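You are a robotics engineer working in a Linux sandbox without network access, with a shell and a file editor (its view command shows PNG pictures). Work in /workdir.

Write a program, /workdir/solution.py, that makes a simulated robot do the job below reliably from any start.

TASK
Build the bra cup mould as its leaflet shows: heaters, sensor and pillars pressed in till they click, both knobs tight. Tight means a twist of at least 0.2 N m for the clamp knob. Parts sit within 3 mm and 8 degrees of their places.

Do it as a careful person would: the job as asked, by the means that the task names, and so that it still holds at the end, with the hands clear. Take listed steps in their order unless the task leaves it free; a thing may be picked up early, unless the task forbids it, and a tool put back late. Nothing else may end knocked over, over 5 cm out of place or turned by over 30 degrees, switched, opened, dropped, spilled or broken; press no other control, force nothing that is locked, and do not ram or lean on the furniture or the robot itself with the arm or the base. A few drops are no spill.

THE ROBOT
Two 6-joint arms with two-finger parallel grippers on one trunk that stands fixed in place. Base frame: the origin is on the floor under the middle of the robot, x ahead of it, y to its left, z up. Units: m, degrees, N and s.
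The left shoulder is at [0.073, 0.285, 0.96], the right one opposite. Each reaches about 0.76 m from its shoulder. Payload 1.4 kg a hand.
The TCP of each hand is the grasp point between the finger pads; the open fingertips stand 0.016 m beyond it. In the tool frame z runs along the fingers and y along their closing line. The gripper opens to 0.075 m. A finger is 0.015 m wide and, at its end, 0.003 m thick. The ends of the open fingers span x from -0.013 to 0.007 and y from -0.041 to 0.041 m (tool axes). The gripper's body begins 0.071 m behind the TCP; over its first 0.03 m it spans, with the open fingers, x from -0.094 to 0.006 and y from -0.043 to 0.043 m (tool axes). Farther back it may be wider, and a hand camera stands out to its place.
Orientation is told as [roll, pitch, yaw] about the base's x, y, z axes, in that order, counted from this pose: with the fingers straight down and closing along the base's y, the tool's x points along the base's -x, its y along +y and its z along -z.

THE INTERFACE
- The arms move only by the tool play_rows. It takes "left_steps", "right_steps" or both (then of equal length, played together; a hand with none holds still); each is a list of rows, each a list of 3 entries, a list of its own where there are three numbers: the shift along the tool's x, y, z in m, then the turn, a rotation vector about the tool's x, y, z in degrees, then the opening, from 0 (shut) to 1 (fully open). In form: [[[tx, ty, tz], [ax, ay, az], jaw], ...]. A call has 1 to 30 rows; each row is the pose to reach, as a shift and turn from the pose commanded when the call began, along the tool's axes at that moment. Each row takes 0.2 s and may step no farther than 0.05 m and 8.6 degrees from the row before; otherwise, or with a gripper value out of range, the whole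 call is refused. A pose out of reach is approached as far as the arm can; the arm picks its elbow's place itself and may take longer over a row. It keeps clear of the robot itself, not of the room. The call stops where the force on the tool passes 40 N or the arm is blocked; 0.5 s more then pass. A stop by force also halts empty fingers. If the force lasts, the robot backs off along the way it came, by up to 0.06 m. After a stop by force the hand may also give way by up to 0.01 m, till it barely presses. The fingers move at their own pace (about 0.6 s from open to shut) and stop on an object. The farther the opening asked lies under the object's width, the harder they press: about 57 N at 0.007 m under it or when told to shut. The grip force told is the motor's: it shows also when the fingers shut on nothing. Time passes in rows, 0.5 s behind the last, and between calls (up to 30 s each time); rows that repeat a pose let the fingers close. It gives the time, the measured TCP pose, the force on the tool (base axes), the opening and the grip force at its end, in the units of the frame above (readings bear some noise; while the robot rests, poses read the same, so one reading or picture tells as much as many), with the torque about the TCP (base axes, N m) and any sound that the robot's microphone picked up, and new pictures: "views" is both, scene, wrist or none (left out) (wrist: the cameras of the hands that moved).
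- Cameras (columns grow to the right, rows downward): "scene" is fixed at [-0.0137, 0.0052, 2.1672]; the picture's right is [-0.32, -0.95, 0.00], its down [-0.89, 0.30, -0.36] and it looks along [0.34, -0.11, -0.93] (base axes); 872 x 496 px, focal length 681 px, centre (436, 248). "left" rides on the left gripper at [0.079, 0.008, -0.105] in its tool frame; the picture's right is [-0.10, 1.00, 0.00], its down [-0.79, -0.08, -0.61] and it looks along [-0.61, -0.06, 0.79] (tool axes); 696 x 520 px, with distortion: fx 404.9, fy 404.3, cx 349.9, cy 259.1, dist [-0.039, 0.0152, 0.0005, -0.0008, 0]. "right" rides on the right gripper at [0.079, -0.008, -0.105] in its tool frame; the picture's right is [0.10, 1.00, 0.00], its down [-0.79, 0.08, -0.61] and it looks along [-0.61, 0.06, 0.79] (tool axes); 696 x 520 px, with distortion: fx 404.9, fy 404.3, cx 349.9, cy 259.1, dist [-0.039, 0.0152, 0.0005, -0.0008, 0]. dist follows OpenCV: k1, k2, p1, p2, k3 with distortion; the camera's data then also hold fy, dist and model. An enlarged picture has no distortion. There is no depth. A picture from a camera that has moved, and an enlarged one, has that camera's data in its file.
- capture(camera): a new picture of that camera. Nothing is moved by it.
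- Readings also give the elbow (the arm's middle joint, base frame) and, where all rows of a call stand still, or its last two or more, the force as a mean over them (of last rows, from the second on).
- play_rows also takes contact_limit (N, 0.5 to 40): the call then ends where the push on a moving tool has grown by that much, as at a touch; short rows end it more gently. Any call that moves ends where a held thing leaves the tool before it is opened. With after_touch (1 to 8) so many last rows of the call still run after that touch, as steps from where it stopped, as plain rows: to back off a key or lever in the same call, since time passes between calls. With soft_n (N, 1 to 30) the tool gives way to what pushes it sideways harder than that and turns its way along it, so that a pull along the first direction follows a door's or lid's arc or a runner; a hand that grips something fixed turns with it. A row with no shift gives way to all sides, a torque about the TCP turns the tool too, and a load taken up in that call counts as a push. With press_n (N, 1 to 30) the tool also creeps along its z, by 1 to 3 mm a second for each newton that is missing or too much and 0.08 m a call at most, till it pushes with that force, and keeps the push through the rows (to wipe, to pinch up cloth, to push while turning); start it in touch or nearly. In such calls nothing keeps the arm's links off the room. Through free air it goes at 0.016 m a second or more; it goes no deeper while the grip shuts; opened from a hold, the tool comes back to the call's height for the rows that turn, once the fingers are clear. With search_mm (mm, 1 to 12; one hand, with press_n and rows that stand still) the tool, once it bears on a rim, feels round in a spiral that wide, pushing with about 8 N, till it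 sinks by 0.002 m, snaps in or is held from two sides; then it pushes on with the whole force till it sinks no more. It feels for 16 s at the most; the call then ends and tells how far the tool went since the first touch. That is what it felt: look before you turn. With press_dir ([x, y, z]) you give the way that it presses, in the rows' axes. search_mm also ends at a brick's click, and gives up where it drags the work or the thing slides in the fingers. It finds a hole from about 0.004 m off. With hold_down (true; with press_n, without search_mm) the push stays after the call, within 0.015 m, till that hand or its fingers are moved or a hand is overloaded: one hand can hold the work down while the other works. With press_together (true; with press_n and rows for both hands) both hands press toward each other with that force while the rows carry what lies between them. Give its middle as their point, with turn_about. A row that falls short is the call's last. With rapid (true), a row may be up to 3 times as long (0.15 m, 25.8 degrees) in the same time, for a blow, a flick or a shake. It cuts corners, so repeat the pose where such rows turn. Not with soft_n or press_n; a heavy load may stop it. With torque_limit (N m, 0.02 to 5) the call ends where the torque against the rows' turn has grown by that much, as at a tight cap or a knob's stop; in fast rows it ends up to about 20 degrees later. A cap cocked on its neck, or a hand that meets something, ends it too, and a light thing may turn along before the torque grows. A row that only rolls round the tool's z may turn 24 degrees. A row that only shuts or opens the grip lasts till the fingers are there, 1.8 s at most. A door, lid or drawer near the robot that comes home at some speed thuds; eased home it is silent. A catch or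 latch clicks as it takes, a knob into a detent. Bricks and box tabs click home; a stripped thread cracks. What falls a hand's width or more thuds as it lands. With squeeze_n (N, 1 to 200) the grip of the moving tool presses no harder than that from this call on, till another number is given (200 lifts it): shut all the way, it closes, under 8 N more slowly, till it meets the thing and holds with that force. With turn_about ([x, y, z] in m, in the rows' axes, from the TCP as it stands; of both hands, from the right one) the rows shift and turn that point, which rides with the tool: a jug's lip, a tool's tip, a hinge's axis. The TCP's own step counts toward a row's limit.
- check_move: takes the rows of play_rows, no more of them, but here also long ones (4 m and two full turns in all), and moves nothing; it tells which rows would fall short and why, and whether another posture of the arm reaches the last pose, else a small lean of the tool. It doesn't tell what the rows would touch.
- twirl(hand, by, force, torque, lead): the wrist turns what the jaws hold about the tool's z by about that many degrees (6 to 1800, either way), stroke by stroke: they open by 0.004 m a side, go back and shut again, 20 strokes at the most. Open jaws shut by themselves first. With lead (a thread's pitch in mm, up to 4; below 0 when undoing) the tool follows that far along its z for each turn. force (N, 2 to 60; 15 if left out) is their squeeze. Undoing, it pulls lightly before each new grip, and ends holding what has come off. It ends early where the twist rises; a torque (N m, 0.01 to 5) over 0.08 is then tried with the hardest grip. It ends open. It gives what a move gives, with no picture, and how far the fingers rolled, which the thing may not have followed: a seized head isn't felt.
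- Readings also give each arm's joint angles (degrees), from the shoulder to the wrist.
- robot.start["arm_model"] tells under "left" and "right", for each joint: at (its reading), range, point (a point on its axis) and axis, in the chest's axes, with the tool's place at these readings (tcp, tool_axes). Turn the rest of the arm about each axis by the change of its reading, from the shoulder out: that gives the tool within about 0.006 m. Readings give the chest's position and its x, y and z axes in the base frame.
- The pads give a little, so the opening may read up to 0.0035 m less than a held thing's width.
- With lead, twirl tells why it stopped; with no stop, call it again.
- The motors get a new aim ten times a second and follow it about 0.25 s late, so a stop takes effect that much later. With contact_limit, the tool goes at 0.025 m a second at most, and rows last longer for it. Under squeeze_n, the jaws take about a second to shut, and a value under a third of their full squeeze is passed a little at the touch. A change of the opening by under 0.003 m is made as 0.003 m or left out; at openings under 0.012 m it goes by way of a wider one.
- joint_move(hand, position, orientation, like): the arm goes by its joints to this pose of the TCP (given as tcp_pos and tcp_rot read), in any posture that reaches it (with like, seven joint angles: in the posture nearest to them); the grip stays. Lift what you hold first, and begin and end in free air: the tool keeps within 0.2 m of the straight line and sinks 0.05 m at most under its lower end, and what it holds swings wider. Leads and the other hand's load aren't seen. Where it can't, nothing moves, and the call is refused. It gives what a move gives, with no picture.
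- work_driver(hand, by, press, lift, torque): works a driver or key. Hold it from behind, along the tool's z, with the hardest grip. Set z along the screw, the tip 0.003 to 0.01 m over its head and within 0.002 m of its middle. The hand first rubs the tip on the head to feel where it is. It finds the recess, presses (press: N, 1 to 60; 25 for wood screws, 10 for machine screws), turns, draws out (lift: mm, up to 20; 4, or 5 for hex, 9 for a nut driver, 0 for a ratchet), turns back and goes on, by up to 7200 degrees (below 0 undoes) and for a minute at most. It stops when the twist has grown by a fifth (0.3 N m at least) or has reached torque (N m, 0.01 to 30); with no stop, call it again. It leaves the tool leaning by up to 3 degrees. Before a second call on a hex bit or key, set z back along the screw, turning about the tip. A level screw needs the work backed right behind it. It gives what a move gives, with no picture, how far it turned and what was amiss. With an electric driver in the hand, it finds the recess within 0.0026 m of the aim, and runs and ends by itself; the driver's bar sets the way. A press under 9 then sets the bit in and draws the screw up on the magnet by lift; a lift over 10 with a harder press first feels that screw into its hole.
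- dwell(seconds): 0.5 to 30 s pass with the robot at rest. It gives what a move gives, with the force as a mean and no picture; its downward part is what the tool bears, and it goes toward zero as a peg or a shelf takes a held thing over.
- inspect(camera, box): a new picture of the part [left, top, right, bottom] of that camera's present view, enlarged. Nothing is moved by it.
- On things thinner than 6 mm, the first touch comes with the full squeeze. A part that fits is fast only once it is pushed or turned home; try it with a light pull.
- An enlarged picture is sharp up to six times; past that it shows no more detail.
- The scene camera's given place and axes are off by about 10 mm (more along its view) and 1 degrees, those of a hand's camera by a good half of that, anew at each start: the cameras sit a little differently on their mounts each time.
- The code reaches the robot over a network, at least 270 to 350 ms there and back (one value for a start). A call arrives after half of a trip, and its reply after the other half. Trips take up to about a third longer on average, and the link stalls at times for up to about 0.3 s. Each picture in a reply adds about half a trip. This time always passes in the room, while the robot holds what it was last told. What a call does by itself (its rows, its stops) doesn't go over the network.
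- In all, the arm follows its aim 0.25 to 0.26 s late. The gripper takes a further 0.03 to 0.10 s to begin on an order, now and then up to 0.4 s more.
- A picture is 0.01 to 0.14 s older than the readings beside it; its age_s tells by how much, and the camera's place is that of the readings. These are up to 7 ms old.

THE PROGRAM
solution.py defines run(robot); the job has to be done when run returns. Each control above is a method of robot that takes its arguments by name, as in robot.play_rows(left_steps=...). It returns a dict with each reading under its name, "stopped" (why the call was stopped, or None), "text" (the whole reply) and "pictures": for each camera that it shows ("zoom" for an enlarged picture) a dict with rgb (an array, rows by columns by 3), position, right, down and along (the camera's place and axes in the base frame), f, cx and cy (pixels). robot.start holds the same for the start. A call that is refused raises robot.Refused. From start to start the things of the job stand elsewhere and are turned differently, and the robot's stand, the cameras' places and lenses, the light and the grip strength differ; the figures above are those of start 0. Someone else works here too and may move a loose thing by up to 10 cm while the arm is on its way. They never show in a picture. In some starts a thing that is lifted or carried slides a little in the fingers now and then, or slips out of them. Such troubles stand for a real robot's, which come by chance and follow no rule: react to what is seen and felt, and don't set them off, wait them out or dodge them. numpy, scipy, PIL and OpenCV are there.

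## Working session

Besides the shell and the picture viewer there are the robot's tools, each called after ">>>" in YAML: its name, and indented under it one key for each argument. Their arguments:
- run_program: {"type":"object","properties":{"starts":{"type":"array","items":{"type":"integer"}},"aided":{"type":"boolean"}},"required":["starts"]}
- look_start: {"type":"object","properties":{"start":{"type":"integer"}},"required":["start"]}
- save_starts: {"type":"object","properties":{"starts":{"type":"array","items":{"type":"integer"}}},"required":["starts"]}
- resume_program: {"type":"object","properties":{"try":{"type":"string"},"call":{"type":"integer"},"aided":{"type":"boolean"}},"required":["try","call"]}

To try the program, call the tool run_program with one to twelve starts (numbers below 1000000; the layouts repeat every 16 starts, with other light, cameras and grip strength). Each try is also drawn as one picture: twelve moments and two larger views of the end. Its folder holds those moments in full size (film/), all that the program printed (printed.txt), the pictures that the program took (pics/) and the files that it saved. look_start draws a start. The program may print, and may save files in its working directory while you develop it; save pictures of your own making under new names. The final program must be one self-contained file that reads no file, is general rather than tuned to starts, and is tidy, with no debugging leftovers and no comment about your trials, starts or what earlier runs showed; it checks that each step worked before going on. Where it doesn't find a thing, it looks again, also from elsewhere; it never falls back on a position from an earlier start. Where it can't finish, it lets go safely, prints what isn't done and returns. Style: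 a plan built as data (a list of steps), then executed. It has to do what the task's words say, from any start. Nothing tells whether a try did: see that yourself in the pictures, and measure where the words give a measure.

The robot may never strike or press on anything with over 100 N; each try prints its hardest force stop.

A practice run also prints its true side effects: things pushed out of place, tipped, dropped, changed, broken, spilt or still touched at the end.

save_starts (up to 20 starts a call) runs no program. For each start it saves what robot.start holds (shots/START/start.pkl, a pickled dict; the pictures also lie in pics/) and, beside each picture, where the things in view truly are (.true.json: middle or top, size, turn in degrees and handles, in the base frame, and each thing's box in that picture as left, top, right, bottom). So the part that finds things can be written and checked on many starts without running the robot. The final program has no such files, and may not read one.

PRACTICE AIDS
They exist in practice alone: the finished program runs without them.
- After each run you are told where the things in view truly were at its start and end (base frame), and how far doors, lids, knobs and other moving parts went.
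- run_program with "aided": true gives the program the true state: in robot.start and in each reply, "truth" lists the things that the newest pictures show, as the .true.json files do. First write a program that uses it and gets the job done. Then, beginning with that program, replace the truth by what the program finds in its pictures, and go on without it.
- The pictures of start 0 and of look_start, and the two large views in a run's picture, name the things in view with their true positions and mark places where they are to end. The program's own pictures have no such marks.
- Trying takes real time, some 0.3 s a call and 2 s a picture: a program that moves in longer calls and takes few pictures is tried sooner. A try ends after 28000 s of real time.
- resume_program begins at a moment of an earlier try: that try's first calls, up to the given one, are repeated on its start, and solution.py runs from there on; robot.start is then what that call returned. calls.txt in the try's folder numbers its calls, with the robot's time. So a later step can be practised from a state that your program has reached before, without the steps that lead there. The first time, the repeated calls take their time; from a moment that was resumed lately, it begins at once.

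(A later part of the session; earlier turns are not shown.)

>>> run_program:
  starts: [116,117,118,119,120,121]
  aided: false

```text
start 116: the program ran to its end; ended at 2435 s after 983 calls; force stops 0; side effects: none; picture: runs/054_start116/film.png
truly, at the start (base frame, m): die spring middle [0.439, 0.056, 0.763], turned -74.0 degrees; die spring middle [0.415, -0.511, 0.763], turned 80.0 degrees; die spring middle [0.395, -0.224, 0.763], turned 32.0 degrees; die spring middle [0.421, -0.344, 0.763], turned 166.0 degrees; cup die middle [0.491, 0.339, 0.78], turned -102.0 degrees; cup die middle [0.463, 0.202, 0.78], turned -102.0 degrees; clamp frame middle [0.65, 0.275, 0.766], turned -90.0 degrees; guide pillar middle [0.687, -0.231, 0.787], turned -101.0 degrees; guide pillar middle [0.678, -0.28, 0.787], turned -101.0 degrees; guide pillar middle [0.668, -0.329, 0.787], turned -101.0 degrees; guide pillar middle [0.658, -0.379, 0.787], turned -101.0 degrees; heater cartridge middle [0.422, -0.017, 0.748], turned 154.0 degrees; heater cartridge middle [0.505, -0.429, 0.748], turned -115.0 degrees; heater cartridge middle [0.471, -0.341, 0.748], turned -44.0 degrees; heater cartridge middle [0.462, -0.282, 0.748], turned 67.0 degrees; heat sensor middle [0.525, -0.52, 0.746], turned -85.0 degrees
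truly, at the end (base frame, m): die spring middle [0.525, 0.088, 0.785], turned 146.0 degrees; die spring middle [0.644, -0.16, 0.785], turned 107.0 degrees; die spring middle [0.651, 0.083, 0.785], turned 35.0 degrees; die spring middle [0.518, -0.158, 0.785], turned -153.0 degrees; cup die middle [0.582, -0.101, 0.778], turned -105.0 degrees; cup die middle [0.586, 0.027, 0.778], turned -134.0 degrees; clamp frame middle [0.585, -0.036, 0.822], turned -92.0 degrees; guide pillar middle [0.519, -0.157, 0.788], turned -137.0 degrees; guide pillar middle [0.643, -0.16, 0.788], turned -91.0 degrees; guide pillar middle [0.526, 0.087, 0.788], turned -61.0 degrees; guide pillar middle [0.65, 0.083, 0.788], turned -105.0 degrees; heater cartridge middle [0.52, 0.029, 0.764], turned 88.0 degrees; heater cartridge middle [0.517, -0.099, 0.764], turned 173.0 degrees; heat sensor middle [0.555, -0.036, 0.764], turned 10.0 degrees; clamp knob middle [0.523, -0.035, 0.821], turned 48.0 degrees; clamp knob middle [0.647, -0.039, 0.821], turned -4.0 degrees
fit heater 3 of 4: the heater does not find its seat
fit knob 2 of 2: the right arm was stopped: out of reach
The mould is built.

start 117: the program ran to its end; ended at 2112 s after 804 calls; force stops 0; side effects: none; picture: runs/054_start117/film.png
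truly, at the start (base frame, m): die spring middle [0.351, -0.407, 0.763], turned 136.0 degrees; die spring middle [0.598, -0.678, 0.763], turned 114.0 degrees; die spring middle [0.369, -0.175, 0.763], turned 51.0 degrees; die spring middle [0.371, -0.499, 0.763], turned -9.0 degrees; cup die middle [0.311, 0.242, 0.77], turned 72.0 degrees; cup die middle [0.3, 0.021, 0.771], turned -23.0 degrees; clamp frame middle [0.572, 0.223, 0.765], turned 83.0 degrees; guide pillar middle [0.542, -0.405, 0.787], turned -89.0 degrees; guide pillar middle [0.542, -0.455, 0.787], turned -89.0 degrees; guide pillar middle [0.542, -0.505, 0.787], turned -89.0 degrees; guide pillar middle [0.543, -0.555, 0.787], turned -89.0 degrees; heater cartridge middle [0.409, -0.531, 0.748], turned 5.0 degrees; heater cartridge middle [0.342, -0.455, 0.748], turned 108.0 degrees; heater cartridge middle [0.333, -0.254, 0.748], turned -146.0 degrees; heater cartridge middle [0.304, -0.322, 0.748], turned -135.0 degrees; heat sensor middle [0.38, -0.64, 0.746], turned 4.0 degrees
truly, at the end (base frame, m): die spring middle [0.428, -0.308, 0.785], turned -165.0 degrees; die spring middle [0.427, -0.063, 0.785], turned 57.0 degrees; die spring middle [0.552, -0.063, 0.785], turned 9.0 degrees; cup die middle [0.49, -0.249, 0.778], turned -12.0 degrees; cup die middle [0.49, -0.121, 0.778], turned -135.0 degrees; clamp frame middle [0.491, -0.184, 0.822], turned -90.0 degrees; guide pillar middle [0.552, -0.063, 0.788], turned -44.0 degrees; guide pillar middle [0.552, -0.307, 0.788], turned -29.0 degrees; guide pillar middle [0.428, -0.063, 0.788], turned -31.0 degrees; guide pillar middle [0.428, -0.307, 0.788], turned 146.0 degrees; heater cartridge middle [0.424, -0.121, 0.764], turned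 75.0 degrees; heater cartridge middle [0.424, -0.249, 0.764], turned -180.0 degrees; clamp knob middle [0.552, -0.185, 0.821], turned 145.0 degrees; clamp knob middle [0.428, -0.185, 0.821], turned -148.0 degrees; die block middle [0.376, 0.101, 0.752], turned -96.0 degrees; mould bolster middle [0.49, -0.185, 0.784], turned -90.0 degrees
The mould is built.

start 118: the program ran to its end; ended at 2036 s after 722 calls; force stops 1, the hardest at 40 N; side effects: none; picture: runs/054_start118/film.png
truly, at the start (base frame, m): die spring middle [0.336, -0.289, 0.763], turned 168.0 degrees; die spring middle [0.269, -0.31, 0.763], turned -16.0 degrees; die spring middle [0.282, 0.018, 0.763], turned 12.0 degrees; die spring middle [0.483, -0.552, 0.763], turned 78.0 degrees; cup die middle [0.324, 0.423, 0.77], turned 8.0 degrees; cup die middle [0.324, 0.188, 0.78], turned -83.0 degrees; clamp frame middle [0.566, 0.376, 0.766], turned -17.0 degrees; guide pillar middle [0.495, -0.238, 0.787], turned -97.0 degrees; guide pillar middle [0.489, -0.288, 0.787], turned -97.0 degrees; guide pillar middle [0.482, -0.337, 0.787], turned -97.0 degrees; guide pillar middle [0.476, -0.387, 0.787], turned -97.0 degrees; heater cartridge middle [0.241, -0.254, 0.748], turned 41.0 degrees; heater cartridge middle [0.648, -0.284, 0.748], turned 3.0 degrees; heater cartridge middle [0.283, -0.047, 0.748], turned -167.0 degrees; heater cartridge middle [0.315, -0.108, 0.748], turned 149.0 degrees; heat sensor middle [0.588, -0.283, 0.746], turned -47.0 degrees
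truly, at the end (base frame, m): die spring middle [0.501, -0.157, 0.785], turned 11.0 degrees; die spring middle [0.378, -0.156, 0.785], turned 2.0 degrees; die spring middle [0.377, 0.087, 0.785], turned -143.0 degrees; cup die middle [0.439, -0.099, 0.778], turned -78.0 degrees; cup die middle [0.44, 0.029, 0.778], turned -80.0 degrees; clamp frame middle [0.44, -0.034, 0.822], turned -90.0 degrees; guide pillar middle [0.378, 0.087, 0.788], turned -91.0 degrees; guide pillar middle [0.502, -0.157, 0.788], turned -73.0 degrees; guide pillar middle [0.378, -0.157, 0.788], turned -60.0 degrees; guide pillar middle [0.502, 0.087, 0.788], turned -106.0 degrees; heater cartridge middle [0.374, 0.029, 0.764], turned 133.0 degrees; heater cartridge middle [0.374, -0.099, 0.764], turned 34.0 degrees; clamp knob middle [0.502, -0.035, 0.821], turned 41.0 degrees; clamp knob middle [0.378, -0.035, 0.821], turned -121.0 degrees; die block middle [0.316, 0.257, 0.752], turned -83.0 degrees; parts block middle [0.447, -0.333, 0.751], turned -97.0 degrees
The mould is built.

start 119: the program ran to its end; ended at 2176 s after 773 calls; force stops 0; side effects: none; picture: runs/054_start119/film.png
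truly, at the start (base frame, m): die spring middle [0.313, 0.048, 0.763], turned 141.0 degrees; die spring middle [0.405, -0.295, 0.763], turned 14.0 degrees; die spring middle [0.284, -0.163, 0.763], turned -179.0 degrees; die spring middle [0.645, -0.401, 0.763], turned -31.0 degrees; cup die middle [0.3, 0.312, 0.78], turned -91.0 degrees; cup die middle [0.298, 0.172, 0.78], turned -91.0 degrees; clamp frame middle [0.508, 0.321, 0.766], turned -3.0 degrees; guide pillar middle [0.53, -0.285, 0.787], turned -90.0 degrees; guide pillar middle [0.53, -0.335, 0.787], turned -90.0 degrees; guide pillar middle [0.53, -0.385, 0.787], turned -90.0 degrees; heater cartridge middle [0.239, -0.182, 0.748], turned -175.0 degrees; heater cartridge middle [0.315, -0.239, 0.748], turned -28.0 degrees; heater cartridge middle [0.551, -0.144, 0.748], turned -16.0 degrees; heater cartridge middle [0.32, -0.394, 0.748], turned 114.0 degrees; heat sensor middle [0.599, -0.486, 0.746], turned -145.0 degrees; clamp knob middle [0.358, -0.504, 0.747], turned -22.0 degrees
truly, at the end (base frame, m): die spring middle [0.501, -0.207, 0.785], turned -10.0 degrees; die spring middle [0.377, 0.037, 0.785], turned -121.0 degrees; die spring middle [0.377, -0.207, 0.785], turned 45.0 degrees; cup die middle [0.44, -0.021, 0.778], turned -86.0 degrees; cup die middle [0.44, -0.149, 0.778], turned -91.0 degrees; clamp frame middle [0.44, -0.085, 0.822], turned -90.0 degrees; guide pillar middle [0.502, 0.037, 0.788], turned -44.0 degrees; guide pillar middle [0.378, 0.037, 0.788], turned -44.0 degrees; guide pillar middle [0.502, -0.207, 0.788], turned 90.0 degrees; guide pillar middle [0.378, -0.207, 0.788], turned 105.0 degrees; heater cartridge middle [0.374, -0.149, 0.764], turned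 -56.0 degrees; heater cartridge middle [0.374, -0.021, 0.764], turned -61.0 degrees; clamp knob middle [0.502, -0.085, 0.821], turned -21.0 degrees; clamp knob middle [0.378, -0.085, 0.821], turned -56.0 degrees; die block middle [0.301, 0.242, 0.752], turned -91.0 degrees; frame rest middle [0.468, 0.255, 0.746], turned -82.0 degrees
fit heater 1 of 4: the left arm finds no free way
fit sensor 1 of 1: the right arm was stopped: out of reach
fit sensor 1 of 1: the right arm was stopped: out of reach
fit sensor 1 of 1: the right arm was stopped: out of reach
fit sensor 1 of 1: the right arm finds no free way
The mould is built.

start 120: the program ran to its end; ended at 2171 s after 800 calls; force stops 0; side effects: none; picture: runs/054_start120/film.png
truly, at the start (base frame, m): die spring middle [0.658, -0.437, 0.763], turned -73.0 degrees; die spring middle [0.329, 0.086, 0.763], turned 64.0 degrees; die spring middle [0.345, -0.052, 0.763], turned -165.0 degrees; die spring middle [0.378, -0.414, 0.763], turned 5.0 degrees; cup die middle [0.295, 0.561, 0.77], turned -159.0 degrees; cup die middle [0.334, 0.222, 0.77], turned 6.0 degrees; clamp frame middle [0.533, 0.364, 0.766], turned -90.0 degrees; guide pillar middle [0.58, -0.135, 0.787], turned -90.0 degrees; guide pillar middle [0.58, -0.185, 0.787], turned -90.0 degrees; guide pillar middle [0.58, -0.235, 0.787], turned -90.0 degrees; guide pillar middle [0.58, -0.285, 0.787], turned -90.0 degrees; heater cartridge middle [0.697, -0.195, 0.748], turned -139.0 degrees; heater cartridge middle [0.62, -0.139, 0.748], turned -8.0 degrees; heater cartridge middle [0.365, -0.352, 0.748], turned 175.0 degrees; heater cartridge middle [0.43, -0.124, 0.748], turned -159.0 degrees; heat sensor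 middle [0.417, -0.182, 0.746], turned -110.0 degrees
truly, at the end (base frame, m): die spring middle [0.428, -0.058, 0.785], turned 18.0 degrees; die spring middle [0.551, 0.187, 0.785], turned 156.0 degrees; die spring middle [0.427, 0.188, 0.785], turned -177.0 degrees; die spring middle [0.552, -0.058, 0.785], turned 41.0 degrees; cup die middle [0.49, 0.129, 0.778], turned 84.0 degrees; cup die middle [0.49, 0.001, 0.778], turned 28.0 degrees; clamp frame middle [0.49, 0.065, 0.822], turned -90.0 degrees; guide pillar middle [0.428, 0.187, 0.788], turned 148.0 degrees; guide pillar middle [0.552, 0.187, 0.788], turned 135.0 degrees; guide pillar middle [0.552, -0.057, 0.788], turned 61.0 degrees; guide pillar middle [0.428, -0.057, 0.788], turned -60.0 degrees; heater cartridge middle [0.424, 0.129, 0.764], turned 22.0 degrees; heater cartridge middle [0.424, 0.001, 0.764], turned 115.0 degrees; clamp knob middle [0.552, 0.065, 0.821], turned 74.0 degrees; clamp knob middle [0.428, 0.065, 0.821], turned -91.0 degrees; die block middle [0.35, 0.393, 0.752], turned -84.0 degrees
The mould is built.

start 121: the program ran to its end; ended at 1590 s after 607 calls; force stops 0; side effects: none; picture: runs/054_start121/film.png
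truly, at the start (base frame, m): die spring middle [0.448, -0.502, 0.763], turned 6.0 degrees; die spring middle [0.424, -0.321, 0.763], turned 25.0 degrees; die spring middle [0.752, -0.446, 0.763], turned 146.0 degrees; die spring middle [0.415, -0.66, 0.763], turned 41.0 degrees; cup die middle [0.405, 0.244, 0.77], turned -40.0 degrees; cup die middle [0.469, 0.091, 0.78], turned -94.0 degrees; clamp frame middle [0.637, 0.13, 0.766], turned -95.0 degrees; guide pillar middle [0.67, -0.374, 0.787], turned -89.0 degrees; guide pillar middle [0.671, -0.424, 0.787], turned -89.0 degrees; guide pillar middle [0.672, -0.474, 0.787], turned -89.0 degrees; guide pillar middle [0.673, -0.524, 0.787], turned -89.0 degrees; heater cartridge middle [0.449, -0.46, 0.748], turned 72.0 degrees; heater cartridge middle [0.527, -0.561, 0.748], turned -63.0 degrees; heater cartridge middle [0.434, -0.599, 0.748], turned -152.0 degrees; heater cartridge middle [0.721, -0.385, 0.748], turned 158.0 degrees; heat sensor middle [0.515, -0.478, 0.746], turned -20.0 degrees
truly, at the end (base frame, m): die spring middle [0.528, -0.063, 0.785], turned 46.0 degrees; die spring middle [0.653, -0.063, 0.785], turned -12.0 degrees; die spring middle [0.752, -0.446, 0.763], turned 146.0 degrees; die spring middle [0.652, -0.307, 0.785], turned 37.0 degrees; cup die middle [0.589, -0.249, 0.778], turned -105.0 degrees; cup die middle [0.59, -0.121, 0.778], turned -94.0 degrees; clamp frame middle [0.637, 0.13, 0.766], turned -95.0 degrees; guide pillar middle [0.652, -0.063, 0.788], turned -99.0 degrees; guide pillar middle [0.652, -0.307, 0.788], turned -76.0 degrees; guide pillar middle [0.528, -0.063, 0.788], turned -74.0 degrees; guide pillar middle [0.528, -0.307, 0.788], turned -27.0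 degrees; heater cartridge middle [0.524, -0.121, 0.764], turned 29.0 degrees; heater cartridge middle [0.656, -0.121, 0.764], turned 115.0 degrees; heater cartridge middle [0.656, -0.249, 0.764], turned 134.0 degrees; heater cartridge middle [0.524, -0.249, 0.764], turned -142.0 degrees; heat sensor middle [0.56, -0.185, 0.764], turned 165.0 degrees
fit spring 4 of 4: no grasp takes the spring to its place
fit spring 4 of 4: the rack can not be shifted out of the way
fit spring 4 of 4: the rack can not be shifted out of the way
fit spring 4 of 4: the rack can not be shifted out of the way
fit spring 4 of 4: the rack can not be shifted out of the way
fit spring 4 of 4: the rack can not be shifted out of the way
fit spring 4 of 4: the rack can not be shifted out of the way
fit spring 4 of 4: the rack can not be shifted out of the way
fit spring 4 of 4: the rack can not be shifted out of the way
fit spring 4 of 4: the rack can not be shifted out of the way
fit spring 4 of 4: the rack can not be shifted out of the way
fit spring 4 of 4: the rack can not be shifted out of the way
fit spring 4 of 4: the rack can not be shifted out of the way
fit spring 4 of 4: the rack can not be shifted out of the way
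fit spring 4 of 4: the rack can not be shifted out of the way
Not done: fit spring 4 of 4, fit frame 1 of 1, fit knob 1 of 2, fit knob 2 of 2, take the hands clear
```

```bash
cd /workdir; ls runs/054_start121 runs/054_start121/pics | head -30; ls runs/054_start121/pics | tail -5; tail -30 runs/054_start121/calls.txt; ls shots; cat dev/sim.py
```

```text
runs/054_start121:
calls.txt
film
film.png
pics
printed.txt
solution.py

runs/054_start121/pics:
000_left.json
000_left.png
000_right.json
000_right.png
000_scene.json
000_scene.png
011_right.json
011_right.png
014_right.json
014_right.png
017_right.json
017_right.png
021_right.json
021_right.png
026_right.json
026_right.png
030_right.json
030_right.png
033_right.json
033_right.png
037_right.json
625_right.png
627_right.json
627_right.png
629_right.json
629_right.png
578 1498.8 s play_rows
579 1500.0 s play_rows
580 1504.7 s play_rows
581 1505.9 s play_rows
582 1510.8 s play_rows
583 1511.9 s play_rows
584 1517.9 s play_rows
585 1519.0 s play_rows
586 1524.0 s play_rows
587 1525.0 s play_rows
588 1530.8 s play_rows
589 1531.9 s play_rows
590 1538.0 s play_rows
591 1539.1 s play_rows
592 1544.5 s play_rows
593 1545.6 s play_rows
594 1550.5 s play_rows
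595 1551.6 s play_rows
596 1557.6 s play_rows
597 1558.7 s play_rows
598 1563.9 s play_rows
599 1565.0 s play_rows
600 1570.9 s play_rows
601 1572.1 s play_rows
602 1576.8 s play_rows
603 1577.9 s play_rows
604 1579.0 s play_rows
605 1580.1 s play_rows
606 1587.1 s play_rows
607 1589.6 s play_rows
0
1
10
11
12
13
14
15
2
3
4
5
6
7
8
9
"""offline planning run: things are teleported, but routes and views are planned"""
import sys; sys.path[:0]=['/workdir/dev']
from world import *
import solution as S
OUT=[]
def goto(B,arm,qs,opening):
    for q in qs[:6]:
        if route(arm,arm.joints,q,B.obstacles(arm),laden_balls(arm,opening),B.chance) is not None:
            for _ in range(3): arm.motors=arm.motors+q-arm.joints; arm.command=arm.motors.copy()
            return
    raise Trouble('no free way')
def steer(B,arm,goals,opening): goto(B,arm,goals,opening); arm.opening=arm.width=opening
def to(arm,T): q=arm.reach(T); arm.motors=q.copy(); arm.command=q.copy()
ROUTES=True
def fake_carry(B,leg):
    t,arm=leg.thing,leg.arm; tool=t.pose@leg.spin@leg.grasp.pose
    if ROUTES:
        B.view(arm,t,0.17+t.kind.size,like=arm.reach(tool@BACK)); B.travel(arm,[arm.reach(tool@BACK)],leg.grasp.opening)
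        to(arm,raised(tool,sunk_depth(t)+HOVER)); arm.held,arm.grasp,arm.width=t,leg.grasp,leg.grasp.width; arm.opening=0.0
        try: B.travel(arm,[lookout(B,arm,leg.place)])
        finally: arm.held=None
        to(arm,leg.place.tool(leg.grasp)@BACK); arm.width=arm.opening=leg.grasp.opening
    t.pose,t.host=leg.place.pose,leg.place.host
    if leg.last and t.host is B.mould: t.done=True
    w={None:'t',PLATE:'P' if t.done else 'p',RACK:'r',DIE_RACK:'d'}[t.host and t.host.kind]
    OUT.append(f"{t.kind.name[:2]}{arm.side[0] if leg.grasp.firm else arm.side[0].upper()}>{w}"+(f'({leg.cost:.0f})' if leg.cost>5.5 and leg.last or leg.cost>11 else ''))
    if t.kind is KNOB and t.done: OUT.append(f'[{len(plan_strokes(B,t)[2])}]')
    return leg.last
def fake_drag(B,r,leg,way):
    B.set_pose(r,dragged(r.pose,leg.thing.middle,way)); OUT.append(f'DRAG{(way[:2]/MM).round()}')
def fake_rub(B,r,touch,way):
    B.set_pose(r,dragged(r.pose,(touch[1]@shift(z=.016))[:3,3],way)); OUT.append(f'RUB{(way[:2]/MM).round()}')
S.carry=fake_carry; S.drag_by_pillar=fake_drag; S.drag_by_hole=fake_rub; Bench.locate=lambda *a:None; Bench.steer=steer; Bench.look=lambda *a:None; S.recover=lambda B:setattr(B,'troubled',False)
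def note(B,step,e): OUT.append(f'!![{step.name}: {e}]'); dump(B,f'/workdir/tmp/fail{B.name}.pkl')
S.note_trouble=note; S.print=lambda *a:None
def random_layout(seed):
    g=np.random.default_rng(seed); L=LAY[seed%16]; things=[(k,T) for k,T in L['things'] if not k.small]; B=bench_of(seed,dict(L,things=things))
    for k in (HEATER,SENSOR,SPRING,KNOB):
        for _ in range(k.count):
            for _ in range(999):
                o=LAY[g.integers(16)]; c=[T for kk,T in o['things'] if kk.small]; p=(L['plate']@inverse(o['plate'])@c[g.integers(len(c))])[:3,3]+g.normal(size=3)*.03
                t=Thing(k,shift(*p[:2],TABLE)@rot('z',g.uniform(0,7))@rest_pose(*k.rests[0]))
                if B.on_table(p[None],.02)[0] and min(np.linalg.norm(t.middle[:2]-a.base[:2,3]) for a in B.arms)<.705 and (B.solids()+box((0,.3),(-.21,.21),(0,.1)).at(L['leaflet'])).distance(skin(t.solids)).min()>.008: break
            B.things.append(t); things.append((k,t.pose))
    return dict(L,things=things)
def play(s):
    OUT.clear(); B=bench_of(s,random_layout(s) if s>=16 else None); B.name=s; t0=time.time(); ok=True
    for step in PLAN[2:]:
        if not S.attempt(B,replace(step,tries=2)): ok=False; break
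    o=' '.join(OUT)
    import re
    print(s,rss(),"MB","ok" if ok else "FAIL",len([x for x in OUT if '>' in x]),'legs',f'{time.time()-t0:.0f}s',re.sub(r'\b(pi|di|sp)[rl]>P ','',o+' '),flush=True)
if __name__=='__main__':
    if 'v' in sys.argv: S.log=print
    if 'q' in sys.argv: ROUTES=False
    for s in sys.argv[1:]:
        if s.isdigit(): play(int(s))
```

View /workdir/runs/054_start121/film.png

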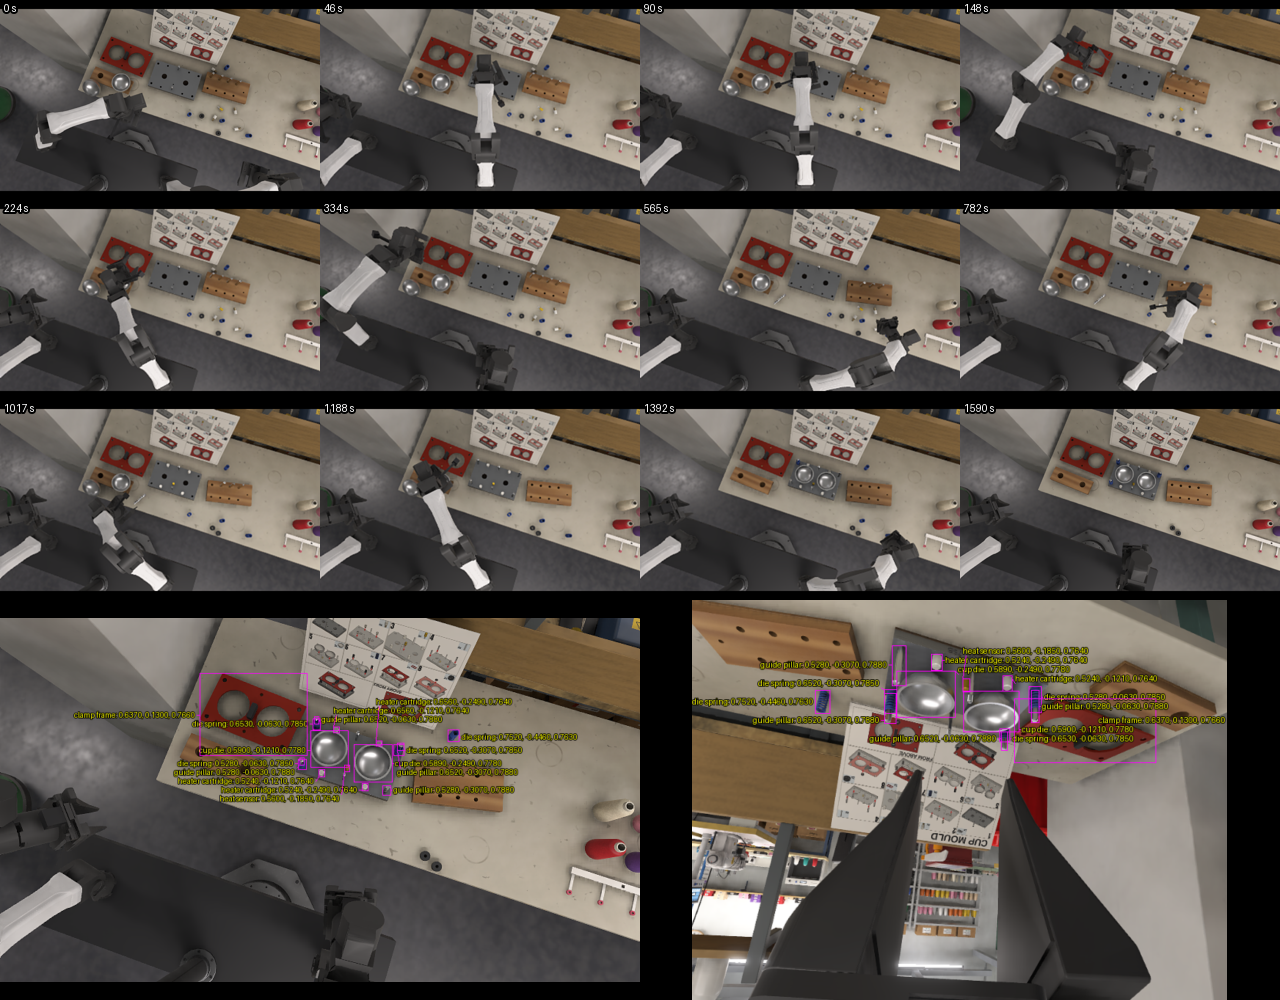

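```bash
cd /workdir
dev/x.sh 20 >/dev/null; cp dev/final_054.py tmp/final_054.py; cat dev/world.py; ls runs/053_start105 runs/*_start41 runs/*_start25 runs/*_start9 | grep -v png | head -60; grep -n "plan spring\|stray\|drag\|seize spring\|room " runs/053_start105/printed.txt; sed -n 50,70p dev/src/40_models.py
```

```text
"""offline benches from true layouts"""
import sys; sys.path[:0]=['/workdir/dev']
from off import *
import copy
LAY=undump('/workdir/tmp/layouts.pkl')
def bench_of(s,lay=None):
    L=lay or LAY[s%16]; B=load('046_start6')
    for a in B.arms:
        a.errors=a.errors*0; a.rest=watching_posture(a,L['plate'][:3,3]); a.motors=a.rest.copy(); a.command=a.rest.copy(); a.held=None; a.lost=False; a.width=a.opening=FULL_OPENING
    B.mould=Thing(PLATE,flat(L['plate'],PLATE_TOP),sure=True,done=True); B.things=[B.mould]; B.table=B.mould.pose
    B.leaflet=LEAFLET.solids.at(L['leaflet']); B.front=(inverse(flat(B.table,TABLE))@L['leaflet'])[0,3]-LEAFLET_SETBACK
    for k,T in L['things']:
        t=Thing(k,T,2.0,sure=True); B.things.append(t)
        if k is RACK: B.things+=[Thing(PILLAR,p.pose,2.0,t,sure=True) for p in B.seats(t,PILLAR)]
    B.left_end=.5; B.rack_home=B.loose(RACK)[0].pose
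    for t in B.loose(FRAME)+B.loose(DIE): B.left_end=max(B.left_end,apply(inverse(B.table),skin(t.solids))[:,1].max())
    spots=np.stack(grid(np.arange(0.1,1.1,0.015),np.arange(-1.0,0.7,0.015),[TABLE]),1)
    B.spots=spots[B.on_table(spots,-0.03)&(B.leaflet.distance(spots)>0.005)]
    B.bare=np.where(B.on_table(B.spots)&(B.solids().distance(B.spots+.012*Z)>.004),1.,-1.)
    B.chance=np.random.default_rng(s)
    return B
if __name__=='__main__':
    from top import top
    sheet([(s,top(bench_of(int(s)),k=330)[:,30:-20]) for s in sys.argv[1:]],4)
runs/010_start9:
calls.txt
log.pkl
printed.txt
solution.py

runs/018_start9:
calls.txt
cp76.pkl
log.txt
printed.txt
solution.py
truths.pkl
v0.pic
v1.pic
v2.pic
v3.pic
v4.pic
v5.pic
v6.pic
v7.pic
v8.pic

runs/020_start9:
calls.txt
cp112.pkl
log.txt
p10.pic
p101.pic
p103.pic
p105.pic
p108.pic
p14.pic
p17.pic
p20.pic
p23.pic
p26.pic
p28.pic
p30.pic
p36.pic
p40.pic
p43.pic
p46.pic
p48.pic
p51.pic
p54.pic
p57.pic
p60.pic
p62.pic
p67.pic
p69.pic
p7.pic
p72.pic
p75.pic
p78.pic
p81.pic
p83.pic
p85.pic
p91.pic
p93.pic
    T = at @ tool_axes(0, lean * DEG) @ shift(-1.0 * MM, 0, (bite - 16) * MM)
    return Grasp(T, width * MM, min((width + play) * MM, FULL_OPENING), cost)


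def low_bite(depth, tilt):
    """The bite that takes the fingertips' lowest corner a depth below the point, at a tilt."""
    return (depth - 6 * abs(np.sin(tilt * DEG))) / np.cos(tilt * DEG)


def rod_grasps(radius, height, bite, lying_height):
    """Grasps of a round part: from above while it stands, and by the fingertips while it lies."""
    grasps = []
    for play, cost in ((16, 0.0), (9, 0.4)):
        grasps += [pinch(shift(z=height * MM), lean, bite, 2 * radius, cost, play) for lean in (-30, -15, 0, 15, 30, 40, 50, 58)]
        grasps += [pinch(shift(z=lying_height * MM), lean, low_bite(radius - 1.2, abs(lean) - 90), 2 * radius, cost + 0.3, play)
                   for lean in (-115, -90, -65, -45, -37, 56, 70, 90, 115, 143)]
    return grasps


def rest_pose(height, tilt, spot):
    """A part tilted by some degrees, with the point spot of its axis at a height; in mm."""
```

View /workdir/runs/054_start121/pics/629_right.png

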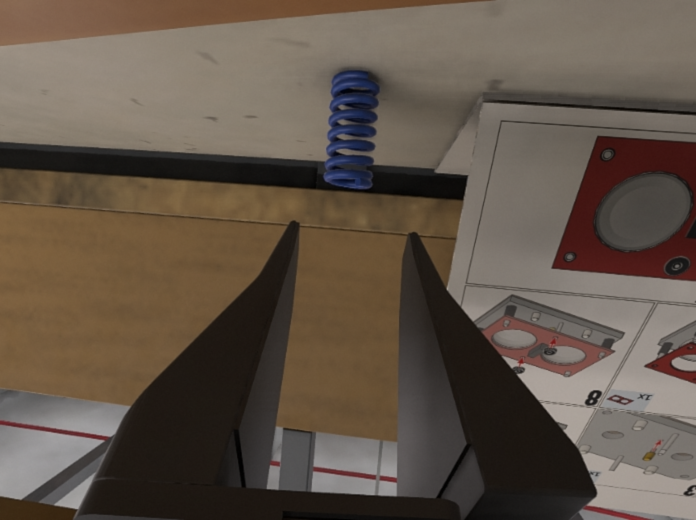

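```bash
cd /workdir; ls runs/053_start105/*.pkl; ls runs/053_start105 | grep -v "pic$" | head -20; grep -a -n "plan spring\|stray\|drag\|seize spring\|room " runs/053_start105/log.txt | head -30; cat runs/054_start121/pics/629_right.json; ls runs/054_start121/pics | grep png | tail -12; sed -n 555,578p runs/054_start121/calls.txt; cat dev/src/50_motion.py | sed -n 1,110p
```

```text
runs/053_start105/aim132.pkl
runs/053_start105/aim161.pkl
runs/053_start105/aim181.pkl
runs/053_start105/aim204.pkl
runs/053_start105/aim221.pkl
runs/053_start105/aim242.pkl
runs/053_start105/aim259.pkl
runs/053_start105/aim298.pkl
runs/053_start105/aim319.pkl
runs/053_start105/aim335.pkl
runs/053_start105/aim356.pkl
runs/053_start105/aim397.pkl
runs/053_start105/aim421.pkl
runs/053_start105/aim441.pkl
runs/053_start105/aim460.pkl
runs/053_start105/aim482.pkl
runs/053_start105/aim503.pkl
runs/053_start105/aim525.pkl
runs/053_start105/aim550.pkl
runs/053_start105/aim588.pkl
runs/053_start105/aim614.pkl
runs/053_start105/aim634.pkl
runs/053_start105/aim655.pkl
runs/053_start105/aim760.pkl
runs/053_start105/cp108.pkl
runs/053_start105/cp151.pkl
runs/053_start105/cp192.pkl
runs/053_start105/cp232.pkl
runs/053_start105/cp271.pkl
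runs/053_start105/cp308.pkl
runs/053_start105/cp345.pkl
runs/053_start105/cp366.pkl
runs/053_start105/cp409.pkl
runs/053_start105/cp431.pkl
runs/053_start105/cp449.pkl
runs/053_start105/cp470.pkl
runs/053_start105/cp493.pkl
runs/053_start105/cp50.pkl
runs/053_start105/cp515.pkl
runs/053_start105/cp540.pkl
runs/053_start105/cp560.pkl
runs/053_start105/cp598.pkl
runs/053_start105/cp645.pkl
runs/053_start105/cp751.pkl
runs/053_start105/cp833.pkl
runs/053_start105/cp836.pkl
runs/053_start105/end376.pkl
aim132.pkl
aim161.pkl
aim181.pkl
aim204.pkl
aim221.pkl
aim242.pkl
aim259.pkl
aim298.pkl
aim319.pkl
aim335.pkl
aim356.pkl
aim397.pkl
aim421.pkl
aim441.pkl
aim460.pkl
aim482.pkl
aim503.pkl
aim525.pkl
aim550.pkl
aim588.pkl
153:stray heater [ 728. -381.  748.]
155:room heater {'pillar0': -3, 'pillar1': -5, 'rack14': -3}
158:drag [-39. -23.   0.] gap 12.3 swept 0
174:dragged [-42. -23.   1.]
181:room heater {'pillar0': -5}
797:plan spring 6.5 12 0r6:0.5 1r6:3.5
798:plan spring 6.5 12 0r6:0.5 1r6:3.5
799:plan spring 6.5 14 0r6:0.5 1r6:3.5
800:plan spring 6.5 12 0r6:0.5 1r6:3.5
801:plan spring 6.5 12 0r6:0.5 1r6:3.5
802:plan spring 6.5 14 0r6:0.5 1r6:3.5
811:seize spring right miss [ 1.2  0.5 -0.2 -0.   0.2  0.2] tilt 50
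841:plan spring 4.1 2 0r5:0.3 1r5:1.3
842:plan spring 4.1 2 0r5:0.3 1r5:1.3
852:seize spring right miss [ 0.  -0.3 -0.6  0.1 -0.1  0.2] tilt 40
887:plan spring 3.3 6 0r4:0.2 1r4:0.7
896:seize spring right miss [-0.7 -0.9 -0.4  0.1 -0.1 -0.1] tilt 30
922:plan spring 9.0 34 0r38:1.5 4r38:0.6 4r3:0.0 1r3:0.2
931:seize spring right miss [ 0.4  1.1 -0.8 -0.1  0.2  0. ] tilt 56
943:plan spring 2.8 2 0r3:0.0 1r3:0.2
955:seize spring right miss [-2.5  1.3 -1.4 -0.1 -0.5 -0.1] tilt 15
{"position": [0.5713, -0.4227, 0.8112], "right": [0.0959, 0.9939, -0.0545], "down": [-0.0381, 0.0584, 0.9976], "along": [0.9947, -0.0936, 0.0434], "f": 404.9, "cx": 349.9, "cy": 259.1, "fy": 404.3, "dist": [-0.039, 0.0152, 0.0005, -0.0008, 0], "model": "radial", "age_s": 0.054}586_right.png
592_right.png
593_zoom.png
601_right.png
603_right.png
605_right.png
613_right.png
614_zoom.png
622_right.png
625_right.png
627_right.png
629_right.png
555 1439.5 s play_rows
556 1441.2 s play_rows
557 1447.8 s play_rows
558 1448.3 s capture
559 1449.2 s inspect
560 1451.4 s play_rows
561 1452.5 s play_rows
562 1455.0 s play_rows
563 1456.5 s play_rows
564 1460.1 s play_rows
565 1461.2 s play_rows
566 1464.1 s play_rows
567 1464.5 s capture
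568 1472.8 s play_rows
569 1473.2 s capture
570 1479.4 s play_rows
571 1479.8 s capture
572 1483.6 s play_rows
573 1484.1 s capture
574 1486.5 s play_rows
575 1487.6 s play_rows
576 1492.7 s play_rows
577 1493.9 s play_rows
578 1498.8 s play_rows
# ------------------------------------------------------------------ moving clear of things

# A finger in slices along the tool's z: from, to, back edge, front edge and thickness, in mm.
FINGER_SLICES = np.array([(16, 11, -4, 7, 3.5), (11, 4, -8, 7, 5), (4, -6, -13, 8, 8), (-6, -18, -20, 9, 11),
                          (-18, -30, -29, 10, 15), (-30, -42, -42, 12, 19), (-42, -51, -64, 13, 22),
                          (-51, -66, -93, 15, 26)])


def hand_solids(opening):
    """Fingers and gripper body in the tool frame."""
    solids = box((-0.094, 0.018), (-0.05, 0.05), (-0.1, -0.066))
    for high, low, back, front, thick in FINGER_SLICES * MM:
        for sense in (-1, 1):
            solids += box((back, front), sorted([sense * opening / 2, sense * (opening / 2 + thick)]), (low, high))
    return solids


def camera_solids(arm):
    return box((-0.01, 0.01), (-0.01, 0.01), (-0.024, 0)).at(arm.given_mount)


def arm_solids(arm, q, hand):
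    """Boxes round an arm's links and its camera, with those of its hand."""
    shoulder, elbow, pitch, yaw, tcp = (arm.base @ T for T in link_frames(q))
    thick = (-0.036, 0.036)
    return (box(thick, thick, (0, UPPER_ARM + 0.03)).at(shoulder) + box((-0.06, 0.036), thick, (-0.03, FOREARM + 0.03)).at(elbow)
            + box(thick, thick, (-0.03, WRIST + 0.03)).at(pitch) + box((-0.03, 0.03), (-0.03, 0.03), (-0.03, 0.07)).at(yaw)
            + (hand + camera_solids(arm) + box((-0.02, 0.08), (-0.012, 0.012), (-0.13, -0.112))).at(tcp))


def berth(arm, q):
    """The room round an arm that the other one keeps out of."""
    solids = arm_solids(arm, q, box((-0.094, 0.018), (-0.055, 0.055), (-0.1, 0.01)))
    return Solids(solids.poses, solids.halves + 0.05, solids.rounds)


def skin(solids, spacing=9 * MM):
    """Points that cover the surface of some solids."""
    points = []
    for T, half, is_round in zip(solids.poses, solids.halves, solids.rounds):
        local = np.stack(grid(*[np.linspace(-1, 1, int(2 * h / spacing) + 2) for h in half]), 1)
        local = local[np.abs(local).max(1) > 0.999]
        if is_round:
            local[:, :2] = unit(local[:, :2]) * np.abs(local[:, :2]).max(1, keepdims=True)
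        points.append(apply(T, local * half))
    return np.concatenate(points)


@lru_cache(maxsize=64)
def hand_balls(arm, opening):
    """Balls (x, y, z, radius) in the tool frame that cover the hand and its camera with a margin."""
    points = np.unique(np.round(skin(hand_solids(opening), 14 * MM) / (2 * MM)), axis=0, return_index=True)[1]
    points = skin(hand_solids(opening), 14 * MM)[points]
    camera = camera_solids(arm)
    rod = np.linspace(camera.poses[0, :3, 3], [-0.02, 0, -0.122], 9)[1:]
    motor = np.linspace([-HAND_OFFSET, 0, -0.11], [-HAND_OFFSET, 0, -HAND_LENGTH], 4)
    return np.vstack([np.c_[group, np.broadcast_to(radius, len(group))] for group, radius in (
        (points, np.clip(-0.03 * points[:, 2], 0, 3 * MM)), (skin(camera, 0.02), 2.5 * MM), (rod, 0.012), (motor, 0.036))])


def laden_balls(arm, opening):
    """The hand's balls with those of the thing that it holds."""
    if not arm.held:
        return hand_balls(arm, opening)
    load = skin(arm.held.kind.shape.solids.at(inverse(arm.grasp.pose)), max(9 * MM, arm.held.kind.size / 6))
    return np.r_[hand_balls(arm, opening), np.c_[load, np.zeros(len(load))]]


def lowest(arm, q, balls):
    """The height of the lowest of the tool's balls, for each q."""
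    tcp = arm.base @ forward(q)
    return np.min(tcp[..., 2, :3] @ balls[:, :3].T - balls[:, 3], -1) + tcp[..., 2, 3]


def clearance(arm, q, solids, balls):
    """The least gap between the arm with these balls on its tool and the solids, for each q."""
    _, elbow, pitch, yaw, tcp = (arm.base @ T for T in link_frames(q))
    links = np.stack([yaw[:, :3, 3]] + [pitch[:, :3, 3] * (1 - k) + elbow[:, :3, 3] * k for k in (0, 0.2, 0.4, 0.6)], 1)
    points = np.concatenate([apply(tcp, balls[:, :3]), links], 1)
    radii = np.r_[balls[:, 3], np.full(links.shape[1], 0.04)]
    gaps = np.empty(points.shape[:2])
    for group, far in ((radii < 0.01, 0.035), (radii >= 0.01, 0.07)):
        gaps[:, group] = solids.distance(points[:, group], far) - radii[group]
    return gaps.min(1)


JOINT_WEIGHTS = np.array([0.55, 0.55, 0.4, 0.3, 0.3, 0.25])  # about how far each joint moves the hand


def joint_path(corners, stride=0.03):
    """Joint angles through some corners, in even steps that ease off at both ends."""
    lengths = np.r_[0, np.cumsum(np.linalg.norm(np.diff(corners, axis=0) * JOINT_WEIGHTS, axis=1) + 1e-9)]
    count = int(lengths[-1] / stride) + 2
    even = np.arange(1, count + 1) / count
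    along = lengths[-1] * (even - np.sin(2 * np.pi * even) / (2 * np.pi) * min(1.0, 6 / count))
    return np.stack([np.interp(along, lengths, column) for column in np.transpose(corners)], 1)


def explore(ends, rest, margins, chance):
    """The corners of a way between two postures, found by growing a tree of ways from each; or None."""
    def free_part(a, b):
        line = joint_path([a, b], 0.014)
        blocked = np.flatnonzero(margins(line) < -slack)
        return (line[:blocked[0] * 3 // 4], False) if len(blocked) else (line, True)

    def grow(tree, target):
        way = min(tree, key=lambda way: np.linalg.norm((way[-1] - target) * JOINT_WEIGHTS))
        line, arrives = free_part(way[-1], target)
        if len(line) > 1:
            tree.append(np.r_[way, line[-1:]])
```

```bash
cd /workdir; sed -n 1,145p dev/src/60_bench.py
```

```text
# ------------------------------------------------------------------ the bench


class Bench:
    """What is known of the work table, and how the arms move over it and look at it."""

    def __init__(self, robot):
        self.arms = [Arm(robot, side) for side in ("right", "left")]
        self.mould = self.table = None
        self.front = -0.2
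        self.leaflet = Solids()
        self.unknown = box((0.22, 1.2), (-1.0, 0.7), (TABLE, 0.85))
        self.things = []
        self.spots = self.bare = self.rack_home = None
        self.table_tones = {arm.side: [] for arm in self.arms}
        self.last_pictures = {}
        self.chance = np.random.default_rng(0)
        self.setbacks, self.troubled = 0, False

    @property
    def time(self):
        return max(arm.reply["time"] for arm in self.arms)

    def loose(self, kind):
        return [thing for thing in self.things if thing.kind is kind and not thing.done]

    def fitted(self, kind):
        return sum(thing.kind is kind and thing.done for thing in self.things)

    @contextlib.contextmanager
    def supposing(self, without=(), more=()):
        """For a while, take it that some things are gone and others are there."""
        things = self.things
        self.things = [thing for thing in things if thing not in without] + list(more)
        try:
            yield
        finally:
            self.things = things

    def guests(self, host):
        return [thing for thing in self.things if thing.host is host]

    def solids(self, without=()):
        """Everything on the table."""
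        return sum((thing.solids for thing in self.things if thing not in without and not self.holder(thing)), self.leaflet)

    def holder(self, thing):
        return next((arm for arm in self.arms if arm.held is thing), None)

    def other(self, arm):
        return self.arms[arm is self.arms[0]]

    def nearest_arm(self, point):
        """The arm to look at a point with: a near one, and rather the one that is at work."""
        return min(self.arms, key=lambda arm: np.linalg.norm(point - arm.base[:3, 3]) + 0.12 * self.folded(arm))

    def folded(self, arm):
        return np.abs(arm.joints - arm.rest).max() < 8 * DEG

    def obstacles(self, arm, without=()):
        """All but the table top that this arm has to keep off."""
        edge = min(0.18, self.table[0, 3] + self.front - 0.05) if self.mould else 0.18
        platform = box((-0.2, edge), (-0.47, 0.47), (0.835, 0.9))
        solids = TRUNK + platform + berth(self.other(arm), self.other(arm).rest) + self.unknown + self.solids(without)
        return solids + NEIGHBOURS.at(self.table) if self.mould else solids

    def on_table(self, points, margin=0.0):
        x, y, _ = apply(inverse(self.table), points).T
        return (x > self.front + margin) & (x < self.front + TABLE_DEPTH - margin) & (y > margin - 0.68) & (y < 0.51 - margin)

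    def set_pose(self, thing, T):
        """Note a thing's pose; what sits in it goes along."""
        for guest in self.guests(thing):
            guest.pose = T @ inverse(thing.pose) @ guest.pose
        thing.pose = T

    def shape_of(self, host):
        """A host with what sits in it; a spring there only hides things."""
        shape = host.kind.shape
        for guest in self.guests(host):
            part = Shape(SPRING.shape.solids) if guest.kind is SPRING else guest.kind.shape
            shape = shape.plus(part, (inverse(host.pose) @ guest.pose)[:3, 3])
        return shape

    # ---- moving

    def travel(self, arm, goals, opening=None):
        """Take an arm through free air to the first of some postures that it can get to."""
        self.fold(self.other(arm))
        self.steer(arm, goals, arm.opening if opening is None else opening)

    def fold(self, arm):
        if not self.folded(arm):
            self.steer(arm, [arm.rest], arm.opening)

    def back_off(self, arm, opening):
        """Where an empty hand, or its fingers on their way to an opening, would be close to something, draw it away."""
        solids, present = self.obstacles(arm), hand_balls(arm, arm.opening)
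        sweep = np.vstack([present, hand_balls(arm, (arm.opening + opening) / 2), hand_balls(arm, opening)])
        if clearance(arm, arm.joints[None], solids, sweep)[0] < 0.01 or lowest(arm, arm.joints, sweep) < TABLE + 0.015:
            ends = [raised(arm.tool @ shift(z=-back * MM), up * MM) for back, up in ((0, 50), (30, 30), (55, 0), (15, 15))]
            paths = [path for end in ends if arm.room(path := arm.solve(between(arm.tool, end, 5))).min() > 0]
            merits = [np.sum(np.minimum(clearance(arm, path, solids, sweep), 0.01) + 3 * np.minimum(clearance(arm, path, solids, present), 0.004))
                      for path in paths]
            if paths:
                with contextlib.suppress(Trouble):
                    arm.follow(paths[np.argmax(merits)])

    def steer(self, arm, goals, opening):
        if abs(opening - arm.opening) > 5 * MM:
            self.back_off(arm, opening)
        balls, other = laden_balls(arm, max(arm.width, opening)), self.other(arm)
        solids = self.obstacles(arm) + (Solids() if self.folded(other) else berth(other, other.joints))
        for goal in goals[:6]:
            if arm.lost:
                arm.resync()
            path = route(arm, arm.joints, goal, solids, balls, self.chance)
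            if path is not None:
                arm.opening = opening
                try:
                    return arm.follow(path)
                except Trouble:
                    if arm.miss(arm.base @ forward(goal)) < 16 * MM and (holds(arm) or not arm.held):
                        return arm.resync()
                    if arm.held:
                        raise
        raise Trouble(f"the {arm.side} arm finds no free way")

    def views_of(self, arm, point, nearest):
        """Postures from which the camera looks down at a point, from about as near as told."""
        for farther in (0.0, 0.05, 0.1, 0.2):
            q = viewpoints(arm, [point], (nearest, nearest + 0.04 + farther), (0, 45 + 100 * farther), self.obstacles(arm), self.chance)
            if len(q) > 20:
                break
        return q

    def view(self, arm, thing, nearest, whim=0.0, like=None):
        """A picture of a thing from a steep and free place, in a posture like the present or a given one, but for a whim."""
        q = self.views_of(arm, thing.middle, nearest)
        like = (arm.joints if like is None else like) + whim * self.chance.normal(size=6)
        cameras = arm.base @ forward(q) @ arm.mount
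        others = self.solids([thing, thing.host, *self.guests(thing)])
        hidden = np.mean([others.hide(cameras[:, :3, 3], point, -3 * MM)
                          for point in apply(thing.pose, np.outer([0.2, 0.8], thing.kind.length * Z))], 0)
        end_on = (thing.kind is PILLAR) * (np.abs(unit(cameras[:, :3, 3] - thing.middle) @ thing.pose[:3, 2]) > np.cos(20 * DEG))
```

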